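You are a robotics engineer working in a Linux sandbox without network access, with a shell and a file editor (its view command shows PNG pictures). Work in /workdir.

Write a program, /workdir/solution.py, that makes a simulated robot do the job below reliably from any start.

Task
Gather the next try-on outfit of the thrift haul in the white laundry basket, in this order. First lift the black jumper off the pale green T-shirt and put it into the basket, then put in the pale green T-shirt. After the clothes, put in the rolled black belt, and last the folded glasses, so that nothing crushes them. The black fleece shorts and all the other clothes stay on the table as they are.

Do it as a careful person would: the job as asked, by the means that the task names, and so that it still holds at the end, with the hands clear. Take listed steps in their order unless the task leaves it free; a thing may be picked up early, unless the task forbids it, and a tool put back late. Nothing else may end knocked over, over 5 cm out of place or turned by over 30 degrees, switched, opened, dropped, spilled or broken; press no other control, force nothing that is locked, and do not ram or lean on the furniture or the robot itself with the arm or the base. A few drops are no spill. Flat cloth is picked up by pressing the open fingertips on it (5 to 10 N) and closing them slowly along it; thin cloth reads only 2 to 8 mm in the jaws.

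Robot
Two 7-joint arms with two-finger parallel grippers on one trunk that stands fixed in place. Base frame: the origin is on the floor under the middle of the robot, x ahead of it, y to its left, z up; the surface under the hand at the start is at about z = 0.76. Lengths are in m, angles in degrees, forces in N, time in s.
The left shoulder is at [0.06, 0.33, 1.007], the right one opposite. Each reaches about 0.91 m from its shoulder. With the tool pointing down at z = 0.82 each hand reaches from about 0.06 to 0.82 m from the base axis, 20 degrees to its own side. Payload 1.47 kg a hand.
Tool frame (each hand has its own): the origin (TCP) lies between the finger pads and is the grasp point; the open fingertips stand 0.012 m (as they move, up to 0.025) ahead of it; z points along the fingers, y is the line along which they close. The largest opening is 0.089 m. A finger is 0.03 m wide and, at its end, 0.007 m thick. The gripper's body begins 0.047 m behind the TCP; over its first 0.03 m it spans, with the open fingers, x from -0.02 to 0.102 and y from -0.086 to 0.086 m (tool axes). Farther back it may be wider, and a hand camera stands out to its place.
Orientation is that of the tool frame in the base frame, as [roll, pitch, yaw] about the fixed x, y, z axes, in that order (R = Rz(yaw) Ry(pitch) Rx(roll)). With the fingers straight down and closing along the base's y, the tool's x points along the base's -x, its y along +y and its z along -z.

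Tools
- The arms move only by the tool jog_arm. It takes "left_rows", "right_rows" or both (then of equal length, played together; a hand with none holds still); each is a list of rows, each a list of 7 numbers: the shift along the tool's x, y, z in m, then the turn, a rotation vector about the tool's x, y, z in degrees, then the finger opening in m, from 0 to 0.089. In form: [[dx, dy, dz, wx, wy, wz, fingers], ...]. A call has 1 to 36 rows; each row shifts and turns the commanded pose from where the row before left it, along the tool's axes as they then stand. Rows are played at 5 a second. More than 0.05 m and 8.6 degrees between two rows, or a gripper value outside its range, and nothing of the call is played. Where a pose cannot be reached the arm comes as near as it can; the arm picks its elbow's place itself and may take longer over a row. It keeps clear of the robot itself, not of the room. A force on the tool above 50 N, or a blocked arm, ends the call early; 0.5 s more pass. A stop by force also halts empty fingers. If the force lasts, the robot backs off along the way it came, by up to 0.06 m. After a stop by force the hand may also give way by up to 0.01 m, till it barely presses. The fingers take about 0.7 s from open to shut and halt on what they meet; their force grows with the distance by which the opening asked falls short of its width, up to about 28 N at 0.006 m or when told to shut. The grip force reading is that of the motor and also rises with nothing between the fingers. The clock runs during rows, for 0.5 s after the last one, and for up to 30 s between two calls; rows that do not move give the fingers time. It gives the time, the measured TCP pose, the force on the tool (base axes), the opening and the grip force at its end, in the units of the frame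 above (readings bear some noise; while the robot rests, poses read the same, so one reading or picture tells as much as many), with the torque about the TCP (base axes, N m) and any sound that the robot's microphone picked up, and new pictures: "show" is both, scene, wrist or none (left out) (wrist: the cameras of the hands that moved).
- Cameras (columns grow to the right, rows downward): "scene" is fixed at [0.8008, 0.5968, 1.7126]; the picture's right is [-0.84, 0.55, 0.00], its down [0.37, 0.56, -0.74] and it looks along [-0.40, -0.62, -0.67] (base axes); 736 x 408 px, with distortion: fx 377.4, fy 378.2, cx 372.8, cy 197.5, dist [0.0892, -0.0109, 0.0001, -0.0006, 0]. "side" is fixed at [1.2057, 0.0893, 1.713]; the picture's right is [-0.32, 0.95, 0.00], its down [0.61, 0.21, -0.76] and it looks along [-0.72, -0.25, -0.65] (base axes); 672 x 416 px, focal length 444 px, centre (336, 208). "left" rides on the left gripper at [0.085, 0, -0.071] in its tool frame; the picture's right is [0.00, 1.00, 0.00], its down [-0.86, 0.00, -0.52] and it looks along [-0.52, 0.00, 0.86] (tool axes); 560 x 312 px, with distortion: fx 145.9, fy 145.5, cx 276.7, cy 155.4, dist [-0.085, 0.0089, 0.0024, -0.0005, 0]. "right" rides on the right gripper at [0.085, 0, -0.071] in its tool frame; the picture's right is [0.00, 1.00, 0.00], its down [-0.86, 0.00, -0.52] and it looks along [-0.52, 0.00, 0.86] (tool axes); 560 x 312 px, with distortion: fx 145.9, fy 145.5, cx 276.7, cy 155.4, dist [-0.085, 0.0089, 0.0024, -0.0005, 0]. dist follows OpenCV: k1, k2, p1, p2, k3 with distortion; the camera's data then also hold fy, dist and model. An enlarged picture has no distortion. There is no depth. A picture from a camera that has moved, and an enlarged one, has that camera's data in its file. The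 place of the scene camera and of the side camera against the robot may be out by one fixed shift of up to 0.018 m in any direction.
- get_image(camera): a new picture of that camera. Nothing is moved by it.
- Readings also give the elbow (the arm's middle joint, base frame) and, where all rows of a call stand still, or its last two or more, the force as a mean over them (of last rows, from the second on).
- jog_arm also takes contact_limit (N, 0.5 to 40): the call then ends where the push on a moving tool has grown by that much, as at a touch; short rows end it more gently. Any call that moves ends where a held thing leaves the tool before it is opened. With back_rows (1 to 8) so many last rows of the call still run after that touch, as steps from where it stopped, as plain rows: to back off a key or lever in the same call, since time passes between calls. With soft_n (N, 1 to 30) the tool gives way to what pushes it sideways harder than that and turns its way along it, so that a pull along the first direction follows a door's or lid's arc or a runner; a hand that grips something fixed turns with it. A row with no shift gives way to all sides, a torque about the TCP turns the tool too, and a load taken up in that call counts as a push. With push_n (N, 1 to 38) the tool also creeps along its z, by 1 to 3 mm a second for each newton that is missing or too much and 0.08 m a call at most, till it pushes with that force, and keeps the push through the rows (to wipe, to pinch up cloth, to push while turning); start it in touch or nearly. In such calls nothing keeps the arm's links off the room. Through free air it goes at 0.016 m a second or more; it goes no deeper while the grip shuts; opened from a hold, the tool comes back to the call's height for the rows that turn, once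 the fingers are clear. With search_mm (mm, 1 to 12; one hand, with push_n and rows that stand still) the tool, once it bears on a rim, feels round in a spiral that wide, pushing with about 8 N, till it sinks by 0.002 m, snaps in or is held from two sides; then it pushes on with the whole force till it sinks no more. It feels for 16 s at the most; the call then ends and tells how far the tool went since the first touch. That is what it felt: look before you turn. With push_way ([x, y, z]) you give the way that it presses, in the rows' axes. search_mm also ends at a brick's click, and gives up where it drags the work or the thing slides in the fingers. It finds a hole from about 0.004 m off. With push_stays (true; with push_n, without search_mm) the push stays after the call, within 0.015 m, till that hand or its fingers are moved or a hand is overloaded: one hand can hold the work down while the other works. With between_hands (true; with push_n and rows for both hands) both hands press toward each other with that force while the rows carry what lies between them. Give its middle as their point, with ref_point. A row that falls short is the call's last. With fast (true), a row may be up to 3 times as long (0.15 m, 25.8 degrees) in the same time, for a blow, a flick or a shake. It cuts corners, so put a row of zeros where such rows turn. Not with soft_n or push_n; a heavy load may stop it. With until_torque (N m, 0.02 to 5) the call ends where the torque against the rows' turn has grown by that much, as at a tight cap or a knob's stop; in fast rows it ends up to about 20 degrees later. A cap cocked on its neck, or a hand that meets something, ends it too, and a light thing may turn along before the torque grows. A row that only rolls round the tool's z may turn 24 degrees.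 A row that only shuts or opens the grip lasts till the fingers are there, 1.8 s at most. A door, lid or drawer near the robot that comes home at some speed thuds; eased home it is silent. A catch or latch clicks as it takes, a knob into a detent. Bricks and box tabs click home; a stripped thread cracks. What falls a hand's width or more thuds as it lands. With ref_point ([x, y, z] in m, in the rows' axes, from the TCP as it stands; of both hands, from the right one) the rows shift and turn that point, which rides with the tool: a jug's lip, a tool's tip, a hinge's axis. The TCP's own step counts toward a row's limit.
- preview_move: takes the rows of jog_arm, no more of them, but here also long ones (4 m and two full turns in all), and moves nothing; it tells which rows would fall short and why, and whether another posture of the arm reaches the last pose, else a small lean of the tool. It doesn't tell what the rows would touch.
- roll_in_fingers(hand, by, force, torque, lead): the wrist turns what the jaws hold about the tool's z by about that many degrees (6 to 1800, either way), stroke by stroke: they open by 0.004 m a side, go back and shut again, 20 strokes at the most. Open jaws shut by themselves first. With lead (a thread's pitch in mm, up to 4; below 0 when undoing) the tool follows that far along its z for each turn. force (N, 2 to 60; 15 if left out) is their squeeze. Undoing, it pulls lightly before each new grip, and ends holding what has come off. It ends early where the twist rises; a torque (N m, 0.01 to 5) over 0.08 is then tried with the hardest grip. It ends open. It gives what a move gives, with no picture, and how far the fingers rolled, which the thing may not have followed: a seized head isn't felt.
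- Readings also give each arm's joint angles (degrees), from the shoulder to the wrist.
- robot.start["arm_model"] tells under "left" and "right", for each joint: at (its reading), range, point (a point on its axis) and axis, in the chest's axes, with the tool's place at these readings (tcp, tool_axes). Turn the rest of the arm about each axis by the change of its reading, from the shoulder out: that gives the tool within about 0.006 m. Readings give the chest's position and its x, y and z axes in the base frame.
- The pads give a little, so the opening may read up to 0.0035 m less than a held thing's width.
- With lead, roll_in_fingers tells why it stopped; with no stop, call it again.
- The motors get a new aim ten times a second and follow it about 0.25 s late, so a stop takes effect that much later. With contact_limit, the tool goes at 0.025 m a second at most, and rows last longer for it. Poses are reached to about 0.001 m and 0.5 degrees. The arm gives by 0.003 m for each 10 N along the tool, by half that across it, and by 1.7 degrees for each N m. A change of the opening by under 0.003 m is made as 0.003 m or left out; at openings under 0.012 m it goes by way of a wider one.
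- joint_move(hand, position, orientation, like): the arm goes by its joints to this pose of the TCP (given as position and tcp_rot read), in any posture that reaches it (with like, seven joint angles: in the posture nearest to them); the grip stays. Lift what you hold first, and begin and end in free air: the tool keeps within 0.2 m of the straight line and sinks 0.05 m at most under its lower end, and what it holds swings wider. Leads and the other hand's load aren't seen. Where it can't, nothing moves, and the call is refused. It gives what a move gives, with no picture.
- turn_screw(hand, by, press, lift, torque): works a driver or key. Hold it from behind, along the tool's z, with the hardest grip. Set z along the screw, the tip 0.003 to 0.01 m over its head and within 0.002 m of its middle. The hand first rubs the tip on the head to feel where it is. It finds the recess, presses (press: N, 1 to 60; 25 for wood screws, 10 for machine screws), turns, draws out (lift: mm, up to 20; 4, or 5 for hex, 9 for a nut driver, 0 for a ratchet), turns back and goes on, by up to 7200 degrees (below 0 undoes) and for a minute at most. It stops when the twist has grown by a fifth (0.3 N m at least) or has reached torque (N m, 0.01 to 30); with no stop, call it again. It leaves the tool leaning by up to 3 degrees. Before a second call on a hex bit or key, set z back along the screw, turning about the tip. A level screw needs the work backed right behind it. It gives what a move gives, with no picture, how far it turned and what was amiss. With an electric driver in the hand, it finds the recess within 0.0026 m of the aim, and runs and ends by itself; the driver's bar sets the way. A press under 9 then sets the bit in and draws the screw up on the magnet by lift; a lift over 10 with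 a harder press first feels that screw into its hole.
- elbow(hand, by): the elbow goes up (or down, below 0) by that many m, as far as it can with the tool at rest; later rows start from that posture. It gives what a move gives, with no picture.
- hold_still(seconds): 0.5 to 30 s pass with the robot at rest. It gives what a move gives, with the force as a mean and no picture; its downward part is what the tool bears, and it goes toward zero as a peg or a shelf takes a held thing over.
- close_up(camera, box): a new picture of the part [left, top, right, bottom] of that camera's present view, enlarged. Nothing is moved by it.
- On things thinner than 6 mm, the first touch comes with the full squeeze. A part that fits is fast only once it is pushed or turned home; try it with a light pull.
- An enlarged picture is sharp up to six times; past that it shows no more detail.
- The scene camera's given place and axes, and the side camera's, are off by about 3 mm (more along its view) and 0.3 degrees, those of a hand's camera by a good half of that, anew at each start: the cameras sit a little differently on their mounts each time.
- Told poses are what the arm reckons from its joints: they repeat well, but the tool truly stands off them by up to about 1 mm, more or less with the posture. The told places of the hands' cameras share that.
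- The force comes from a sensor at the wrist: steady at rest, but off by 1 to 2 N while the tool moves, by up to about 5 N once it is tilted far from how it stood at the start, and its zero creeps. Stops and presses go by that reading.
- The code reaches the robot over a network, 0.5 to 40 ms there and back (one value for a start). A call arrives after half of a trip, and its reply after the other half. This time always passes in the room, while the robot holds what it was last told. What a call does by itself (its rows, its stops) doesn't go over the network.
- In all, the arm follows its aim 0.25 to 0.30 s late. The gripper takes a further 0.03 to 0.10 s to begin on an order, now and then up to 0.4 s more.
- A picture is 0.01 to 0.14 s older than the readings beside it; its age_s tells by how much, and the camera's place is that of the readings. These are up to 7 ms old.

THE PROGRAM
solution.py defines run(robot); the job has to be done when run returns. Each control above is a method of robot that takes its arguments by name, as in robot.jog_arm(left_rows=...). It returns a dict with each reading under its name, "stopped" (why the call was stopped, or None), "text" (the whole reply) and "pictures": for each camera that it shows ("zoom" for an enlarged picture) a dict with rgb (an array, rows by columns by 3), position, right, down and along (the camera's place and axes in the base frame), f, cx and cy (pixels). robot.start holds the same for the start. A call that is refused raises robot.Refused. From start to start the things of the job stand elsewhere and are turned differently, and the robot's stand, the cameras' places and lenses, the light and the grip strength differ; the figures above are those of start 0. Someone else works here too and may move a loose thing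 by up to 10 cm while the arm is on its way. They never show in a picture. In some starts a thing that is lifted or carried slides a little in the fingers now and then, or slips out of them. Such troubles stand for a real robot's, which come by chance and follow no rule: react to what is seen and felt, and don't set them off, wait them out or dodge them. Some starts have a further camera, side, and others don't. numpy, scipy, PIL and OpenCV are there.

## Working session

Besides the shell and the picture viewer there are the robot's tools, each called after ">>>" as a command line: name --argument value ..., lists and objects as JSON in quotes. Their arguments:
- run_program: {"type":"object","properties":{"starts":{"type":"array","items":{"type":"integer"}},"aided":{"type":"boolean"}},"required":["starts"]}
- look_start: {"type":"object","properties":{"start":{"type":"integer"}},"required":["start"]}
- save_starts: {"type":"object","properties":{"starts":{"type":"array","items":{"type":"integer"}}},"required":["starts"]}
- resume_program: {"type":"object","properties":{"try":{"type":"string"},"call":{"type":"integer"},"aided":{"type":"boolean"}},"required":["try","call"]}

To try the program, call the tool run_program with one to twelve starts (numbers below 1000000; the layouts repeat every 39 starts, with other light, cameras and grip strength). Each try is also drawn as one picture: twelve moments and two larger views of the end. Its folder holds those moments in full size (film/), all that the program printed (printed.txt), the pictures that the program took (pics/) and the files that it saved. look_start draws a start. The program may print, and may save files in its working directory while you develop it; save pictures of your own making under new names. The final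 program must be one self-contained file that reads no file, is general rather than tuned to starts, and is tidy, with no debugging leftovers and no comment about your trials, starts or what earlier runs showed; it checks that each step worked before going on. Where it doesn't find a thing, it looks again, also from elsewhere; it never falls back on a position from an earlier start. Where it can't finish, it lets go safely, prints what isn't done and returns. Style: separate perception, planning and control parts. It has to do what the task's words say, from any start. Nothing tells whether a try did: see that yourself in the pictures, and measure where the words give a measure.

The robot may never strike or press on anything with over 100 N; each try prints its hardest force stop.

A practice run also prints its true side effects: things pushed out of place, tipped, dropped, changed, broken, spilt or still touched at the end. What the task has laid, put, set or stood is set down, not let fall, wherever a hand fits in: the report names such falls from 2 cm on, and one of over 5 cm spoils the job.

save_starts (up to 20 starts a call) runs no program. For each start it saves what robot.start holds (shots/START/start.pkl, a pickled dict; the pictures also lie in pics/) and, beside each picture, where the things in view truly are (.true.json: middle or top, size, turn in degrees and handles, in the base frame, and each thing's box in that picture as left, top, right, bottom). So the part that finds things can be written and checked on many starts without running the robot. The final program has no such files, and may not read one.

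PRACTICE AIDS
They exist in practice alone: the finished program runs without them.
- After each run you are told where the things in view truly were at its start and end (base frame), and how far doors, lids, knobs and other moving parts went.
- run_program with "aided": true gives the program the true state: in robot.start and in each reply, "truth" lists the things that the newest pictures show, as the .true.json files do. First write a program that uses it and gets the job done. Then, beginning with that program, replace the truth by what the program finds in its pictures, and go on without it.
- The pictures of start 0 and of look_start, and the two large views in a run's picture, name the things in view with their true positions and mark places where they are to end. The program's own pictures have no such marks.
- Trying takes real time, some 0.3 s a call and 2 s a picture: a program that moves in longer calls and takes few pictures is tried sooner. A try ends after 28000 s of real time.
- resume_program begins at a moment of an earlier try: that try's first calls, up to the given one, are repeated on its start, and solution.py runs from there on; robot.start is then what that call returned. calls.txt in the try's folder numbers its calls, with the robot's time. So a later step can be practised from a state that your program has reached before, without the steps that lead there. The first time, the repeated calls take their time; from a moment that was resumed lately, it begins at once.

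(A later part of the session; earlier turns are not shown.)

```bash
cd /workdir; cat src/25_basket.py src/30_cloth.py src/35_small.py
```

```text
# -- the basket ---------------------------------------------------------------

def edge_field(chart, blur, faint=5.0):
    """Edges as vectors of their doubled bearing, no longer than 1, so that light and dark sides count alike."""
    logs = chart.logs(blur)
    along_x, along_y = (gradient / chart.pitch for gradient in np.gradient(logs, axis=(1, 2)))
    field = np.stack([(along_x ** 2 - along_y ** 2).mean(0), (2 * along_x * along_y).mean(0)])
    return field / (np.hypot(*field) + faint ** 2) * (chart.inset(chart.seen) > 3 * blur)


def rim_points(basket):
    """Points along both edges of the rim, with the doubled bearings of their normals."""
    points, normals = (np.concatenate(part) for part in zip(basket.outline(Basket.RIM), basket.outline(Basket.MOUTH)))
    return points, heading(2 * normals).T


def search_basket(views, near, span):
    """The poses within span of a place at which the rim lies best on the edges of all views."""
    charts = [Map([view], near, span + 0.36, Basket.RIM_Z, 0.005) for view in views]
    chart = charts[0]
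    field = sum(np.array([each.smooth(part, 0.004 if view.on_hand else 0.008) for part in edge_field(each, 0.004)])
                for view, each in zip(views, charts))
    allowed = np.abs(chart.xy - near[:2]).max(axis=-1) <= span
    middle, found = int(0.35 / chart.pitch), []
    for yaw in np.arange(0.0, 180.0, 3.0):
        points, normals = rim_points(Basket(np.zeros(2), yaw))
        cells = tuple(np.round(points / chart.pitch).astype(int).T + middle)
        score = 0.0
        for part, weights in zip(field, normals):
            kernel = np.zeros((2 * middle + 1,) * 2, np.float32)
            np.add.at(kernel, cells, weights)
            score = score + cv2.filter2D(part, -1, kernel, borderType=cv2.BORDER_CONSTANT)
        centre, value = chart.peak(np.where(allowed, score, -np.inf))
        found.append((value, Basket(centre, yaw)))
    return [basket for _, basket in sorted(found, key=lambda each: -each[0])[:4]]


def find_basket(views, near, span):
    """The basket, and how well its rim fits from 0 to 1; the last fit uses the hands' cameras, which are exact."""
    guesses = search_basket(views, near, span)
    charts = [Map([view], guesses[0].centre, 0.45, Basket.RIM_Z, 0.003) for view in views if view.on_hand]
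    fields = [edge_field(chart, 0.003) for chart in charts]
    field = np.array([charts[0].smooth(part, 0.002) for part in sum(fields)])

    def misfit(pose):
        points, normals = rim_points(Basket(pose[:2], pose[2]))
        return -np.mean(sum(charts[0].at(part, points) * weights for part, weights in zip(field, normals)))

    simplex = np.vstack([np.zeros(3), np.diag([0.008, 0.008, 2.0])])
    best = min((optimize.minimize(misfit, pose, method="Nelder-Mead",
                                  options={"initial_simplex": pose + simplex, "xatol": 1e-3, "fatol": 1e-3})
                for pose in np.array([[*guess.centre, guess.yaw] for guess in guesses])), key=lambda fit: fit.fun)
    basket = Basket(best.x[:2], float(best.x[2]))
    seen = sum(chart.at(chart.seen, rim_points(basket)[0]).mean() for chart in charts)
    return basket, float(-best.fun / max(seen, 0.7))


# -- the clothes --------------------------------------------------------------

class Colours:
    """A map sorted by colour. Colours are taken against the table's own, which undoes light and colour cast."""

    def __init__(self, view, centre, half, z, pitch=0.004):
        self.chart = chart = Map([view], centre, half, z, pitch)
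        red, green, blue = chart.logs(0.003) - self.table_logs(view)[:, None, None]
        light, over_red, over_blue = (red + green + blue) / 3, green - red, green - blue
        self.black = chart.seen & (light < -1.0)
        self.green = (chart.seen & (light > -0.9) & (over_red > 0.06) & (over_blue < 0.5)
                      & (over_red + 0.6 * over_blue > 0.115))
        self.bare = chart.seen & (light > -0.7) & (np.abs(over_red) < 0.15) & (np.abs(over_blue) < 0.25) & ~self.green

    @staticmethod
    def table_logs(view):
        """The prevailing light colour in front of the robot."""
        chart = Map([view], (0.58, -0.08), 0.40, TABLE_Z, 0.008)
        logs = chart.logs(0.004)[:, chart.seen] if chart.seen.any() else np.log(view.rgb.reshape(-1, 3).T + 6.0)
        logs = logs[:, logs.mean(axis=0) >= np.percentile(logs.mean(axis=0), 45)]
        return np.median(logs - logs.mean(axis=0), axis=1) + np.median(logs.mean(axis=0))


def pinches_on(chart, cloth, middle, z, margin=0.045):
    """Places well within a piece of cloth, the nearer its middle the better; the jaws close across its length."""
    inset = chart.inset(cloth)
    spread = np.cov(chart.xy[cloth].T)
    across = bearing(np.linalg.eigh(spread)[1][:, 0])
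    sparse = np.zeros_like(cloth)
    sparse[::4, ::4] = True
    chosen = sparse & (inset >= min(margin, 0.7 * inset.max()))
    costs = (np.linalg.norm(chart.xy[chosen] - middle, axis=1) / 0.05) ** 2
    order = np.argsort(costs)[:70]
    return [Pinch(at_height(xy, z), across, cost) for xy, cost in zip(chart.xy[chosen][order], costs[order])]


class Pile:
    """Finds the two garments on the table, and tells the jumper from the other black clothes."""

    CENTRE, HALF = (0.62, 0.0), 0.62

    def __init__(self):
        self.others = None       # the other black clothes, as the first look showed them
        self.place = None        # where the jumper lay on the T-shirt
        self.outline = None      # points round the part of the table that the two covered
        self.touched = False

    def forget_if_untouched(self):
        if not self.touched:
            self.others = None

    def _sort(self, view, basket):
        colours = Colours(view, self.CENTRE, self.HALF, TABLE_Z + 0.03)
        chart = colours.chart
        on_table = (chart.xy[..., 0] > 0.22) & ~basket.screens(view.position, at_height(chart.xy, TABLE_Z + 0.03))
        return chart, chart.opened(colours.black & on_table, 0.02), chart.opened(colours.green & on_table, 0.007)

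    def jumper(self, view, basket):
        chart, black, green = self._sort(view, basket)
        if self.others is None:
            return self._first_look(chart, black, green)
        cloth = chart.patches(chart.opened(black & ~self.others, 0.046), 0.02)
        cloth = [patch for patch in cloth if chart.xy[patch][:, 0].mean() > 0.3]
        if not cloth:
            return []
        return pinches_on(chart, cloth[0], chart.xy[cloth[0]].mean(axis=0), TABLE_Z + 0.04)

    def _first_look(self, chart, black, green):
        """The jumper is the black cloth by the green; the rest of the black reaches away to one side of it."""
        black = chart.opened(black, 0.046)
        beside_black = chart.inset(~black) < 0.03
        strips = [patch for patch in chart.patches(green, 0.001) if (patch & beside_black).any()]
        if not strips:
            return []
        from_green = chart.inset(~strips[0])
        heaps = [patch for patch in chart.patches(black, 0.04) if from_green[patch].min() < 0.03]
        if not heaps:
            return []
        heap = heaps[0]
        middle = chart.xy[heap & (from_green < 0.19)].mean(axis=0)
        along = np.linalg.eigh(np.cov(chart.xy[heap].T))[1][:, 1]
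        along *= np.sign(along @ (chart.xy[heap].mean(axis=0) - chart.xy[strips[0]].mean(axis=0)))
        beyond = (chart.xy - middle) @ along
        if chart.seen[np.linalg.norm(chart.xy - middle, axis=-1) < 0.16].mean() < 0.95:
            return []
        self.place = middle
        self.others = (beyond > 0.085) & (chart.inset(~heap) < 0.06)
        self.outline = chart.xy[(heap & (beyond < 0.085)) | strips[0]][::7]
        return [pinch for pinch in pinches_on(chart, heap, middle, TABLE_Z + 0.04, 0.07)
                if (pinch.point[:2] - middle) @ along < 0.025]

    def t_shirt(self, view, basket):
        chart, _, green = self._sort(view, basket)
        cloth = chart.patches(chart.opened(chart.closed(green, 0.012), 0.015), 0.008)
        if not cloth:
            return []
        return pinches_on(chart, cloth[0], chart.xy[cloth[0]].mean(axis=0), TABLE_Z + 0.015)

    def t_shirt_gone(self, views, basket):
        """Whether the table shows bare where the T-shirt lay, and no camera shows the T-shirt there."""
        bare, green = [0.0], [0.0]
        for view in views:
            colours = Colours(view, self.place, 0.08, TABLE_Z + 0.015)
            visible = ~basket.screens(view.position, at_height(colours.chart.xy, TABLE_Z))
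            bare.append(np.mean(colours.bare & visible))
            green.append(np.mean(colours.green))
        return max(bare) > 0.8 and max(green) < 0.1


def covers(view, point, colour):
    """Whether cloth of that colour lies all round a point, as far as the view shows it."""
    colours = Colours(view, point, 0.028, point[2])
    seen = colours.chart.seen
    return seen.mean() < 0.3 or getattr(colours, colour)[seen].mean() > 0.7


def free_places(view, known_table, basket):
    """Places with bare table all round them, between points that are known to be on the table."""
    colours = Colours(view, Pile.CENTRE, Pile.HALF, TABLE_Z)
    chart = colours.chart
    corners = np.vstack([known_table, basket.outline(Basket.FLOOR)[0]])
    table = np.zeros(chart.seen.shape, np.uint8)
    cells = ((corners - chart.xy[0, 0]) / chart.pitch)[:, ::-1].astype(np.int32)
    cv2.fillConvexPoly(table, cv2.convexHull(np.ascontiguousarray(cells)), 1)
    room = (chart.inset(colours.bare) > 0.085) & (chart.inset(table) > 0.05) & (basket.outside(chart.xy, Basket.RIM) > 0.1)
    return chart.xy[::5, ::5][room[::5, ::5]]


def cloth_in_basket(view, basket, colour):
    """The area of one colour that shows within the basket, and pinches on what of it lies over the rim."""
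    colours = Colours(view, basket.centre, 0.36, Basket.RIM_Z, 0.002)
    chart, cloth = colours.chart, getattr(colours, colour)
    within = chart.opened(cloth, 0.008) & (basket.outside(chart.xy, Basket.MOUTH) < 0)
    points, normals = basket.outline(np.mean([Basket.RIM, Basket.MOUTH], axis=0))
    covered = np.all([chart.at(cloth, points + step * heading(normals)) > 0.5 for step in (-0.006, 0.0, 0.006)], axis=0)
    width = ndimage.uniform_filter1d(covered.astype(float), 9, mode="wrap")
    over = np.flatnonzero(covered & np.roll(covered, 1))
    return chart.area(within), [Pinch(at_height(points[i], Basket.RIM_Z + 0.005), normals[i] + 90.0,
                                      6 * (width.max() - width[i]), leeway=25.0) for i in over]


# -- the belt and the glasses -------------------------------------------------

BELT_RADIUS = 0.0415
BELT_TOP = TABLE_Z + 0.038


def hat(chart, image, radius, dark=True):
    """By how much things narrower than twice the radius are darker, or else lighter, than their surroundings."""
    return cv2.morphologyEx(np.asarray(image, np.float32), cv2.MORPH_BLACKHAT if dark else cv2.MORPH_TOPHAT,
                            disc(radius / chart.pitch))


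def box_of(points):
    """Middle, length, width and bearing of the smallest rectangle round points."""
    middle, sides, angle = cv2.minAreaRect((1000 * points).astype(np.float32))
    return np.array(middle) / 1000, max(sides) / 1000, min(sides) / 1000, angle + (90.0 if sides[0] < sides[1] else 0.0)


def open_table(chart, views, basket):
    """Cells of a map that are seen and that the basket does not screen."""
    return chart.seen & ~basket.screens(views[0].position, at_height(chart.xy, TABLE_Z + 0.02))


def find_belts(views, centre, half, basket):
    """Dark rings of windings of the roll's size, the likeliest first; failing those, a roll that stands on its edge."""
    chart = Map(views, centre, half, BELT_TOP, 0.0012)
    visible = open_table(chart, views, basket)
    if not visible.any():
        return []
    light = chart.logs(0.0007).mean(axis=0)
    dark = light < np.percentile(light[visible], 75) - 0.5
    offsets = chart.offsets(BELT_RADIUS + 0.003)
    radii, angles = np.linalg.norm(offsets, axis=-1), np.degrees(np.arctan2(offsets[..., 1], offsets[..., 0]))
    ring = (radii > 0.021) & (radii < BELT_RADIUS + 0.002)
    kernels = (np.moveaxis(heading(2 * angles), -1, 0) * ring / ring.sum()).astype(np.float32)
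    field = edge_field(chart, 0.0007, 35.0)
    score = sum(cv2.filter2D(part.astype(np.float32), -1, kernel) for part, kernel in zip(field, kernels))
    score *= visible & (chart.mean(dark, ring)[0] > 0.6)
    found = []
    while score.max() > 0.22 and len(found) < 3:
        near, value = chart.peak(score)
        middle = middle_of_windings(chart, field, near)
        found.append(Sighting(middle, buckle_bearing(views, middle), value))
        score[np.linalg.norm(chart.xy - near, axis=-1) < 0.07] = 0.0
    return found or rolls_on_edge(views, centre, half, basket)


def middle_of_windings(chart, field, near):
    """The point through which the normals of the windings pass."""
    offsets = chart.xy - near
    radii = np.linalg.norm(offsets, axis=-1)
    ring = (radii > 0.023) & (radii < BELT_RADIUS + 0.002)
    angles = np.degrees(np.arctan2(field[1][ring], field[0][ring])) / 2
    tangents = heading(angles + 90.0)
    misses = np.sum(tangents * offsets[ring], axis=1)
    shift = np.zeros(2)
    for _ in range(4):
        weights = np.hypot(*field[:, ring]) ** 2 / (1 + ((misses - tangents @ shift) / 0.004) ** 2)
        shift = np.linalg.lstsq(tangents * weights[:, None], misses * weights, rcond=None)[0]
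    return near + shift


def rolls_on_edge(views, centre, half, basket):
    """Black bars as wide as the belt and as long as its roll, with the light table all round them."""
    chart = Map(views, centre, half, TABLE_Z + BELT_RADIUS, 0.003)
    visible = open_table(chart, views, basket)
    light = chart.logs(0.002).mean(axis=0)
    table = np.percentile(light[visible], 75) if visible.any() else -np.inf
    found = []
    for blob in chart.patches(chart.opened((light < table - 0.8) & visible, 0.012), 0.0022):
        middle, length, width, angle = box_of(chart.xy[blob])
        gap = chart.inset(~blob)
        around = (gap > 0.015) & (gap < 0.035)
        if 0.07 < length < 0.11 and width < 0.068 and np.mean((visible & (light > table - 0.6))[around]) > 0.9:
            found.append(Sighting(middle, angle, 0.1, on_edge=True))
    return found


def buckle_bearing(views, middle):
    """The bearing in which thin golden or glinting bars stand out from the roll."""
    chart = Map(views, middle, 0.13, TABLE_Z + 0.02, 0.001)
    red, green, blue = chart.logs(0.0007)
    light = (red + green + blue) / 3
    bars = hat(chart, light, 0.003) + hat(chart, light, 0.003, dark=False) + hat(chart, green - blue, 0.003, dark=False)
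    bars -= 2 * hat(chart, red - green, 0.003, dark=False)
    roll = chart.opened(chart.closed(light < np.percentile(light[chart.seen], 75) - 0.7, 0.003), 0.007)
    bars = chart.smooth(np.clip(bars, 0, 0.5) * (chart.inset(chart.seen & ~roll) > 0.003), 0.003)
    angles = np.arange(0.0, 360.0, 3.0)
    rays = middle + np.arange(0.052, 0.080, 0.002)[:, None, None] * heading(angles)
    strength = ndimage.gaussian_filter1d(chart.at(bars, rays).mean(axis=0), 2.0, mode="wrap")
    return float(angles[np.argmax(strength)])


def find_glasses(views, centre, half, basket):
    """Clusters of thin brown lines on a light ground that have the size of folded glasses, the likeliest first."""
    chart = Map(views, centre, half, TABLE_Z + 0.025, 0.0015)
    visible = open_table(chart, views, basket)
    if not visible.any():
        return []
    red, green, blue = chart.logs(0.001)
    thin = hat(chart, blue, 0.006)
    brown = hat(chart, red - blue, 0.006, dark=False)
    light_ground = blue + thin > np.percentile(blue[visible], 75) - 0.65
    lines = (thin > 0.22) & (brown > 0.11) & light_ground & (chart.inset(visible) > 0.004)
    found = []
    for cluster in chart.patches(chart.closed(lines, 0.012), 0.0008):
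        middle, length, width, angle = box_of(chart.xy[cluster & lines])
        if 0.085 < length < 0.18 and 0.018 < width < 0.085:
            score = chart.area(cluster & lines) / 0.0015 * np.exp(-((length - 0.14) / 0.05) ** 2)
            found.append(Sighting(middle, angle, score))
    return sorted((glasses for glasses in found if glasses.score > 0.15), key=lambda glasses: -glasses.score)
```

```bash
cd /workdir; cat src/50_plan.py
```

```text
# ---------------------------------------------------------------------------
# Planning
# ---------------------------------------------------------------------------

HOVER_Z = Basket.RIM_Z + 0.11      # a hand with a small thing in it passes over the rim here
GRASP_Z = TABLE_Z + 0.029          # shut fingertips then stand just clear of the table
MAX_ROLL = 150.0
REST_JOINTS = {                    # an idle arm waits on its own side, with the basket in its camera
    "left": np.array([-25.0, -15.0, -29.0, 68.0, 15.0, 129.0, -17.0]),
    "right": np.array([0.0, -19.0, -63.0, 55.0, 2.0, 121.0, -36.0]),
}


@dataclass
class Grasp:
    """One way to take a small thing; the load's spheres are given in the base frame."""

    point: np.ndarray
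    closing: float
    widths: tuple                # what the jaws may read once they hold it
    load: list
    cost: float = 0.0
    lead_in: np.ndarray = None   # for a close fit: the fingers come down this far off, then slide on


@dataclass
class Plan:
    """Which hand takes a thing where, and where it lets go of it."""

    hand: str
    take: Stance
    put: Stance
    cost: float
    entry: Stance = None
    grasp: Grasp = None
    kind: str = "basket"         # or "relay" and "drag", after which the thing is still on the table


def shortfall(value, wanted, unit):
    """A cost that grows with the square of how far a value stays under the wanted one."""
    return (np.maximum(wanted - value, 0) / unit) ** 2


def cheapest(plans):
    return min((plan for plan in plans if plan), key=lambda plan: plan.cost, default=None)


def grasps_of_belt(belt):
    """The roll only just fits the jaws, across the line of its buckle; they come down on its narrower back."""
    if belt.on_edge:
        return grasps_across(belt, 0.06, TABLE_Z + 0.045)
    load = [(at_height(belt.xy + along * heading(belt.angle), TABLE_Z + 0.02), radius)
            for along, radius in ((0.0, 0.045), (0.062, 0.022))]
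    grasps = []
    for askew in (0.0, -9.0, 9.0, -18.0, 18.0):
        back = -heading(belt.angle + askew)
        grasps.append(Grasp(at_height(belt.xy + 0.004 * back, TABLE_Z + 0.022), belt.angle + askew + 90.0,
                            (0.074, 0.0886), load, (askew / 10) ** 2, at_height(0.029 * back, 0.0)))
    return grasps


def grasps_of_glasses(glasses):
    return grasps_across(glasses, 0.07, GRASP_Z)


def grasps_across(thing, half_length, z):
    """A long thing is taken across its middle."""
    load = [(at_height(thing.xy + along * (half_length - 0.02) * heading(thing.angle), TABLE_Z + 0.02), 0.028)
            for along in (-1, 0, 1)]
    return [Grasp(at_height(thing.xy, z), thing.angle + 90.0 + askew, (0.015, 0.07), load, (askew / 8) ** 2)
            for askew in (0.0, -12.0, 12.0)]


class Planner:
    """Chooses the hand and its stances so that every link keeps clear of the basket."""

    MARGIN = 0.015

    def __init__(self, models, basket=None):
        self.models = models
        self.basket = basket

    def joint_clearance(self, hand, joints, load=()):
        """Least gap to the basket for rows of joint angles; the load's spheres are in the tool frame."""
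        model = self.models[hand]
        gaps = np.full(len(joints), -1.0)
        valid = ~np.isnan(joints).any(axis=1)
        if valid.any():
            gap = (self.basket.gap(model.spheres(joints[valid])) - model.sphere_radius).min(axis=1)
            if len(load):
                tcp, tool = model.forward(joints[valid])
                for centre, radius in load:
                    gap = np.minimum(gap, self.basket.gap(tcp + tool @ centre) - radius)
            gaps[valid] = gap
        return gaps

    def clearance(self, hand, points, leans, rolls, load=()):
        return self.joint_clearance(hand, self.models[hand].upright_joints(points, leans, rolls).reshape(-1, 7), load)

    def way_clearance(self, hand, first, last, load=()):
        return self.clearance(hand, *self.models[hand].sweep(first, last, step=0.02), load).min()

    def column_clearance(self, hand, points, leans, rolls, load=()):
        """Least gap while the hand comes straight down to each of the points from above the rim."""
        model = self.models[hand]
        points = np.atleast_2d(points)
        leans, rolls = np.broadcast_to(leans, len(points)), np.broadcast_to(rolls, len(points))
        gaps = self.clearance(hand, points, leans, rolls, load)
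        for z in np.arange(points[:, 2].min() + 0.04, HOVER_Z, 0.04):
            live = gaps > 0
            above = at_height(points[live], np.maximum(z, points[live, 2]))
            gaps[live] = np.minimum(gaps[live], self.clearance(hand, above, model.fitting_lean(above, leans[live]),
                                                               rolls[live], load))
        return gaps

    def basket_spots(self):
        """Places within the basket, and how far each is from its mouth's edge."""
        spots = self.basket.to_base(np.mgrid[-0.18:0.181:0.015, -0.075:0.076:0.015].reshape(2, -1).T)
        return spots, -self.basket.outside(spots, Basket.MOUTH)

    def viewpoint(self, hand, target, z):
        """A stance at height z from which the hand's camera looks as steeply as it can at the target."""
        model = self.models[hand]
        angle, far, _ = model.polar(target)
        out, lean = (axis.ravel() for axis in np.meshgrid(np.arange(0.22, 0.72, 0.01), np.arange(0.0, 80.0, 2.0)))
        points = model.place(np.full_like(out, angle), out, z)
        s, c = np.sin(np.radians(lean)), np.cos(np.radians(lean))
        slant = np.degrees(np.arctan2(far - out + 0.071 * s - 0.085 * c, z + 0.071 * c + 0.085 * s - target[2]))
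        cost = (slant / 15) ** 2 + ((slant - lean + 12) / 4) ** 2 + (lean / 60) ** 2
        cost[np.abs(model.fitting_lean(points, lean) - lean) > 0.01] = np.inf
        best = np.argmin(cost)
        return Stance(points[best], lean[best], 0.0)

    def garment(self, pinches, hang):
        """The cheapest plan that pinches a garment, lifts it over the rim and lowers it into the basket."""
        plans = []
        for hand in HANDS:
            take, laying = self._pinch(hand, pinches), self.laying(hand, hang)
            if take and laying:
                plans.append(Plan(hand, take[0], laying[1], take[1] + laying[2], entry=laying[0]))
        return cheapest(plans)

    def _pinch(self, hand, pinches):
        model, options = self.models[hand], []
        for pinch in pinches:
            least = float(model.fitting_lean(pinch.point))
            wished = wrapped(model.roll_for(pinch.point, pinch.closing), 180.0)
            for lean, roll in itertools.product((least, least + 8), (wished, 0.0, -45.0, 45.0, 90.0, -90.0)):
                uneven = abs(lean * np.sin(np.radians(roll)))
                askew = abs(wrapped(roll - wished, 180.0))
                if abs(lean) < 36 and uneven < 4 and askew <= pinch.leeway:
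                    options.append((*pinch.point, lean, roll, pinch.cost + (lean / 16) ** 2 + (askew / 70) ** 2))
        if not options:
            return None
        options = np.array(options)
        points, leans, rolls, cost = options[:, :3], options[:, 3], options[:, 4], options[:, 5]
        gaps = self.column_clearance(hand, at_height(points, np.where(points[:, 2] > Basket.RIM_Z, HOVER_Z, points[:, 2])),
                                     leans, rolls)
        cost = np.where(gaps > self.MARGIN, cost + shortfall(gaps, 0.04, 0.025), np.inf)
        best = np.argmin(cost)
        return (Stance(points[best], leans[best], rolls[best]), cost[best]) if np.isfinite(cost[best]) else None

    def laying(self, hand, hang):
        """The high stance over the basket, the low one within it, and their cost, for a garment that long."""
        model = self.models[hand]
        spots, depth = self.basket_spots()
        off_middle = np.linalg.norm(spots - self.basket.centre, axis=1)
        wanted = Basket.RIM_Z + hang
        tops = np.minimum(model.ceiling(at_height(spots, 0.0)), wanted + 0.06)
        entry_cost = shortfall(tops, wanted, 0.05) + shortfall(depth, 0.16, 0.05) + (off_middle / 0.4) ** 2
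        first = np.argmin(entry_cost)
        if tops[first] < wanted - 0.15:
            return None
        entry = model.stance(at_height(spots[first], tops[first]))
        points = at_height(spots, Basket.FLOOR_Z + 0.09)
        leans = model.fitting_lean(points)
        options = []
        for roll in (0.0, -45.0, 45.0):
            gaps = self.column_clearance(hand, points, leans, roll)
            cost = (shortfall(depth, 0.17, 0.04) + (off_middle / 0.15) ** 2 + (leans / 30) ** 2 + (roll / 120) ** 2
                    + shortfall(gaps, 0.035, 0.02))
            options += [(cost[i], Stance(points[i], leans[i], roll)) for i in np.flatnonzero(gaps > self.MARGIN)]
        if not options:
            return None
        cost, put = min(options, key=lambda option: option[0])
        return entry, put, entry_cost[first] + cost

    def small_thing(self, thing, grasps, taken, free_table):
        """The cheapest plan for a belt or glasses: into the basket, or else to a better place on the table."""
        takes = [(hand, *take) for hand in HANDS for take in self._takes(hand, grasps)]
        best = cheapest(self.setting(*take, taken) for take in takes)
        if best and best.cost < 5:
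            return best
        relays = [self.relay(*take, free_table) for take in takes if take[0] == "left" or not best]
        return cheapest([best, *relays, *(self._drag(hand, thing, free_table) for hand in HANDS)])

    def _takes(self, hand, grasps):
        """The best stance for each of the two ways round that the jaws can stand, with its grasp and its cost."""
        model, takes = self.models[hand], []
        for flip in (0.0, 180.0):
            options = []
            for grasp, wish in itertools.product(grasps, (0.0, 10.0, 20.0, 30.0)):
                lean = float(model.fitting_lean(grasp.point, wish))
                roll = model.roll_for(grasp.point, grasp.closing + flip)
                uneven = abs(lean * np.sin(np.radians(roll))) / (8.0 if grasp.lead_in is None else 2.5)
                if abs(roll) < MAX_ROLL and abs(lean) < 31 and uneven < 1:
                    start = grasp.point if grasp.lead_in is None else grasp.point + grasp.lead_in
                    gap = self.column_clearance(hand, [grasp.point, start], lean, roll).min()
                    cost = grasp.cost + (lean / 10) ** 2 + 4 * uneven ** 2 + (roll / 200) ** 2
                    if gap > self.MARGIN:
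                        options.append((Stance(grasp.point, lean, roll), grasp, cost + shortfall(gap, 0.04, 0.02)))
            takes += sorted(options, key=lambda option: option[2])[:1]
        return takes

    def follow(self, plan, old, new, turn):
        """Fits a plan to a thing that lies a little otherwise: at new instead of old, and turned."""
        def carried(point):
            return at_height(new, 0.0) + turn_z(turn) @ (point - at_height(old, 0.0))

        model, take, grasp = self.models[plan.hand], plan.take, plan.grasp
        if grasp is None:
            plan.take = Stance(take.point + at_height(new - old, 0.0), take.lean, take.roll)
            return
        plan.grasp = Grasp(carried(grasp.point), grasp.closing + turn, grasp.widths,
                           [(carried(centre), radius) for centre, radius in grasp.load], grasp.cost,
                           None if grasp.lead_in is None else turn_z(turn) @ grasp.lead_in)
        roll = take.roll + wrapped(model.roll_for(plan.grasp.point, plan.grasp.closing) - take.roll, 180.0)
        plan.take = model.stance(plan.grasp.point, take.lean, roll)

    def load_in_tool(self, hand, take, grasp):
        tool = self.models[hand].orientation(take.point, take.lean, take.roll)
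        return [(tool.T @ (centre - take.point), radius) for centre, radius in grasp.load]

    def setting(self, hand, take, grasp, take_cost, taken):
        """The plan that sets a held thing down in the basket, level and apart from what was set there before."""
        model = self.models[hand]
        load = self.load_in_tool(hand, take, grasp)
        spots, _ = self.basket_spots()
        points = at_height(spots, Basket.FLOOR_Z + 0.035)
        apart = np.min([np.linalg.norm(spots - spot, axis=1) for spot in taken] or [np.ones(len(spots))], axis=0)
        leans = model.fitting_lean(points, take.lean)
        best = None
        for roll in np.append(np.arange(-135.0, 136.0, 45.0), take.roll):
            tilt = np.abs(leans * np.exp(1j * np.radians(roll)) - take.lean * np.exp(1j * np.radians(take.roll)))
            usable = np.flatnonzero((tilt < 15) & (apart > 0.11))
            if not len(usable):
                continue
            gaps = self.column_clearance(hand, points[usable], leans[usable], roll, load)
            cost = (take_cost + (tilt[usable] / 8) ** 2 + shortfall(gaps, 0.04, 0.02) + ((roll - take.roll) / 400) ** 2
                    + shortfall(apart[usable], 0.16, 0.04) + self._crowding(points[usable], taken))
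            cost[gaps < self.MARGIN] = np.inf
            i = np.argmin(cost)
            if np.isfinite(cost[i]) and (best is None or cost[i] < best.cost):
                best = Plan(hand, take, Stance(points[usable[i]], leans[usable[i]], roll), cost[i], grasp=grasp)
        return best

    def _crowding(self, points, taken):
        """The first small thing leaves the basket's left part, which both hands reach, to the second."""
        if taken:
            return (np.linalg.norm(points[:, :2] - self.basket.centre, axis=1) / 0.4) ** 2
        from_left = self.models["left"].polar(points)[1] - self.models["left"].polar(at_height(self.basket.centre, 0.0))[1]
        return shortfall(from_left, 0.05, 0.15)

    def relay(self, hand, take, grasp, take_cost, free_table):
        """The plan that sets a thing on a free part of the table, turned so that the other hand takes it well."""
        if not len(free_table):
            return None
        giver, taker = self.models[hand], self.models[OTHER[hand]]
        points = at_height(free_table, GRASP_Z)
        leans, taker_leans = giver.fitting_lean(points, take.lean), taker.fitting_lean(points)
        rolls = np.array([wrapped(giver.roll_for(p, taker.polar(p)[0] + 90.0), 180.0) for p in points])
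        tilt = np.abs(leans * np.exp(1j * np.radians(rolls)) - take.lean * np.exp(1j * np.radians(take.roll)))
        gaps = np.minimum(self.column_clearance(hand, points, leans, rolls, self.load_in_tool(hand, take, grasp)),
                          self.column_clearance(OTHER[hand], points, taker_leans, 0.0))
        cost = (take_cost + 4 + (tilt / 8) ** 2 + (taker_leans / 8) ** 2 + shortfall(gaps, 0.06, 0.03)
                + shortfall(-taker.polar(points)[1], -0.6, 0.15))
        cost[(gaps < self.MARGIN + 0.005) | (tilt > 15) | (np.abs(taker_leans) > 15)] = np.inf
        i = np.argmin(cost)
        if not np.isfinite(cost[i]):
            return None
        return Plan(hand, take, Stance(points[i], leans[i], rolls[i]), cost[i], grasp=grasp, kind="relay")

    def _drag(self, hand, thing, free_table):
        """The plan that draws a thing out from under the basket's rim with the shut fingers on its top."""
        roomy = free_table[self.basket.outside(free_table, Basket.RIM) > 0.19]
        if not len(roomy) or self.basket.outside(thing.xy, Basket.RIM) > 0.16:
            return None
        way = min(roomy - thing.xy, key=np.linalg.norm)
        way *= min(1.0, 0.14 / np.linalg.norm(way))
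        model, plans = self.models[hand], []
        for wish, roll, off in itertools.product((0.0, 10.0, 20.0, 30.0), np.arange(-135.0, 136.0, 45.0), (0.005, 0.02)):
            tip = at_height(thing.xy + off * way / np.linalg.norm(way), BELT_TOP)
            lean = float(model.fitting_lean(tip, wish))
            start = tip - 0.025 * model.orientation(tip, lean, roll)[:, 2]
            end = model.stance(start + at_height(way, 0.0), lean, roll)
            gap = self.column_clearance(hand, [start, end.point], [lean, end.lean], roll).min()
            if gap > self.MARGIN and abs(end.lean - lean) < 5:
                cost = 7 + (lean / 20) ** 2 + (roll / 200) ** 2 + 20 * off + shortfall(gap, 0.04, 0.02)
                plans.append(Plan(hand, Stance(start, lean, roll), end, cost, kind="drag"))
        return cheapest(plans)
```

```bash
cd /workdir; cat src/60_control.py
```

```text
# ---------------------------------------------------------------------------
# Control
# ---------------------------------------------------------------------------

class Trouble(Exception):
    """A step did not work; the job looks again and tries anew."""


class Slipped(Trouble):
    """What the hand held is no longer in it."""


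class Rig:
    """The link to the robot: its newest readings and its cameras."""

    def __init__(self, robot):
        self.robot = robot
        self.reading = robot.start
        self.models = {hand: ArmModel(hand, robot.start) for hand in HANDS}
        self.cameras = [name for name in (*HANDS, "scene", "side") if name in robot.start["pictures"]]

    def act(self, tool, **arguments):
        self.reading = getattr(self.robot, tool)(**arguments)
        return self.reading["stopped"]

    def read(self, hand, name):
        return np.array(self.reading[f"{hand}_{name}"])

    def tool(self, hand):
        return Rotation.from_euler("xyz", self.read(hand, "tcp_rot"), degrees=True).as_matrix()

    def _view(self, camera, picture):
        view = View(picture, on_hand=camera in HANDS)
        for hand, model in self.models.items():
            shown = model.sphere_link < (5 if hand == camera else 7)
            view.hide_spheres(model.spheres(self.read(hand, "joint angles"))[0][shown], model.sphere_radius[shown] + 0.008)
            if hand == camera:
                view.hide_gripper(self.read(hand, "position"), self.tool(hand), float(self.read(hand, "opening")))
        return view

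    def first_views(self):
        return {camera: self._view(camera, self.robot.start["pictures"][camera]) for camera in self.cameras}

    def view(self, camera):
        return self._view(camera, self.robot.get_image(camera=camera)["pictures"][camera])

    def all_views(self):
        return {camera: self.view(camera) for camera in self.cameras}

    def sharp_views(self, camera, centre, radius, strips):
        """A whole picture, then enlarged strips that cover a circle on the table."""
        whole = self.view(camera)
        circle = at_height(np.asarray(centre) + radius * heading(np.arange(0, 360, 15)), TABLE_Z + 0.02)
        pixels = np.clip(whole.project(circle)[0], 0, whole.size)
        (left, top), (right, bottom) = pixels.min(axis=0), pixels.max(axis=0)
        height = max((bottom - top) / strips + 4, 0.8 * (right - left) * whole.size[1] / whole.size[0], 56)
        size = np.minimum(height * whole.size / whole.size[1], whole.size)
        views = [whole]
        for row in top + (bottom - top) * (np.arange(strips) + 0.5) / strips:
            corner = np.clip(np.array([(left + right) / 2, row]) - size / 2, 0, whole.size - size)
            reply = self.robot.close_up(camera=camera, box=[int(edge) for edge in (*corner, *(corner + size))])
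            views.append(self._view(camera, reply["pictures"]["zoom"]))
        return views


class Arm:
    """Moves one arm through stances and works its gripper."""

    def __init__(self, rig, hand):
        self.rig, self.model, self.hand = rig, rig.models[hand], hand
        self.opening = WIDE_OPEN
        self.empty_below = None       # while holding: the width under which the jaws count as empty
        self.stance = None
        self._note_stance()

    @property
    def point(self):
        return self.rig.read(self.hand, "position")

    @property
    def tool(self):
        return self.rig.tool(self.hand)

    @property
    def joints(self):
        return self.rig.read(self.hand, "joint angles")

    @property
    def width(self):
        return float(self.rig.read(self.hand, "opening"))

    @property
    def holding(self):
        return self.empty_below is not None

    def _play(self, rows, **options):
        """Plays rows; tells why they were stopped, if they were."""
        stopped = None
        for part in np.array_split(np.asarray(rows, float), -(-len(rows) // 36)):
            stopped = self.rig.act("jog_arm", **{f"{self.hand}_rows": part.tolist()}, **options)
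            if stopped:
                break
        return stopped

    def _rows(self, stance, step, turn):
        point, tool, rows = self.point, self.tool, []
        for aim, lean, roll in zip(*self.model.sweep(self.stance, stance, step, turn)):
            aim_tool = self.model.orientation(aim, lean, roll)
            rotation = Rotation.from_matrix(tool.T @ aim_tool).as_rotvec(degrees=True)
            parts = int(max(np.linalg.norm(aim - point) / 0.049, np.linalg.norm(rotation) / 8.5)) + 1
            shift = (aim - point) / parts
            for _ in range(parts):
                rows.append([*(tool.T @ shift), *(rotation / parts), self.opening])
                tool = tool @ Rotation.from_rotvec(rotation / parts, degrees=True).as_matrix()
            point = aim
        return rows

    def _note_stance(self):
        """Takes the stance from the readings, after a move that did not end where it was aimed."""
        level = turn_z(-self.model.polar(self.point)[0]) @ self.tool
        lean = np.degrees(np.arctan2(level[0, 2], -level[2, 2]))
        closing = (turn_y(lean) @ level)[:, 1]
        roll = OWN_SIDE[self.hand] * (bearing(closing) - 90.0) - 180.0
        self.stance = Stance(self.point, float(lean), float(self.joints[6] + wrapped(roll - self.joints[6])))

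    def _arrive(self, stance, stopped, may_touch=False):
        """Checks that the hand still holds what it held, and that it is where it was sent."""
        missed = np.linalg.norm(self.point - stance.point) > 0.025
        self.stance = stance
        if stopped or missed:
            if self.holding:
                self.rig.act("hold_still", seconds=0.8)
            self._note_stance()
        if self.holding and self.width < self.empty_below:
            self.empty_below = None
            raise Slipped(f"the {self.hand} hand is empty")
        if missed and not (stopped and may_touch):
            raise Trouble(f"the {self.hand} hand did not get where it was sent ({stopped or 'it fell short'})")

    def glide(self, stance, step=0.04):
        """Goes to a stance on a way round the shoulder."""
        self._arrive(stance, self._play(self._rows(stance, step, 7.0)))

    def feel(self, stance, force):
        """Goes slowly toward a stance; tells whether it met that force on the way."""
        stopped = self._play(self._rows(stance, 0.005, 1.5), contact_limit=force)
        self._arrive(stance, stopped, may_touch=True)
        return bool(stopped)

    def at_height(self, z):
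        return self.model.stance(at_height(self.stance.point, z), self.stance.lean, self.stance.roll)

    def rise(self, z, step=0.04):
        self.glide(self.at_height(z), step)

    def feel_down(self, z, force):
        return self.feel(self.at_height(z), force)

    def shift(self, offset, step=0.01):
        self.glide(self.model.stance(self.stance.point + offset, self.stance.lean, self.stance.roll), step)

    def draw(self, stance, force):
        """Goes along the table while pressing down with that force."""
        level = Stance(at_height(stance.point, self.point[2]), stance.lean, stance.roll)
        self._play(self._rows(level, 0.006, 2.0), push_n=force, push_way=(self.tool.T @ -UP).tolist())
        self._note_stance()

    def swing_to_joints(self, joints):
        """Goes by the joints through free air; tells whether the robot accepted that."""
        tcp, tool = self.model.forward(joints)
        try:
            stopped = self.rig.act("joint_move", hand=self.hand, position=tcp[0].tolist(), like=list(map(float, joints)),
                                   orientation=Rotation.from_matrix(tool[0]).as_euler("xyz", degrees=True).tolist())
        except self.rig.robot.Refused:
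            return False
        self._note_stance()
        self._arrive(Stance(tcp[0], self.stance.lean, self.stance.roll), stopped)
        return True

    def swing(self, stance):
        """Goes by the joints to the elbow-up posture; the last stretch toward a straight elbow is glided."""
        bent = self.model.drawn_in(stance)
        joints = self.model.upright_joints(bent.point, bent.lean, bent.roll)
        if np.isnan(joints).any() or not self.swing_to_joints(joints):
            return False
        self.stance = bent
        if bent is not stance:
            self.glide(stance)
        return True

    def straighten(self):
        """Brings the elbow back up where gliding has let it drift aside."""
        upright = self.model.upright_joints(self.stance.point, self.stance.lean, self.stance.roll)
        drift = np.linalg.norm(self.model.spheres(self.joints) - self.model.spheres(upright), axis=-1).max()
        if drift > 0.02 and not self.swing(self.stance):
            self.rig.act("elbow", hand=self.hand, by=0.2)

    def set_jaws(self, opening, rows=1):
        openings = np.linspace(min(self.width, WIDE_OPEN), opening, rows + 1)[1:].clip(0, WIDE_OPEN)
        self.opening, self.empty_below = opening, None
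        self._play([[0.0] * 6 + [each] for each in openings])

    def grip(self, least, most):
        """Shuts the jaws on a thing and checks that they hold something of a fitting width."""
        self.set_jaws(0.0, rows=2)
        self._hold(least, most)

    def pinch_cloth(self, force):
        """Presses the open fingertips on cloth and draws them together along it."""
        openings = [WIDE_OPEN] * 4 + list(np.linspace(0.08, 0.0, 9)) + [0.0]
        self.opening = 0.0
        self._play([[0.0] * 6 + [each] for each in openings], push_n=force, push_way=(self.tool.T @ -UP).tolist())
        self.stance = Stance(self.point, self.stance.lean, self.stance.roll)
        self._hold(0.0012, 0.06)

    def _hold(self, least, most):
        if not least < self.width < most:
            raise Trouble(f"the {self.hand} jaws shut to {self.width:.3f} m")
        self.empty_below = min(least, 0.008)
```

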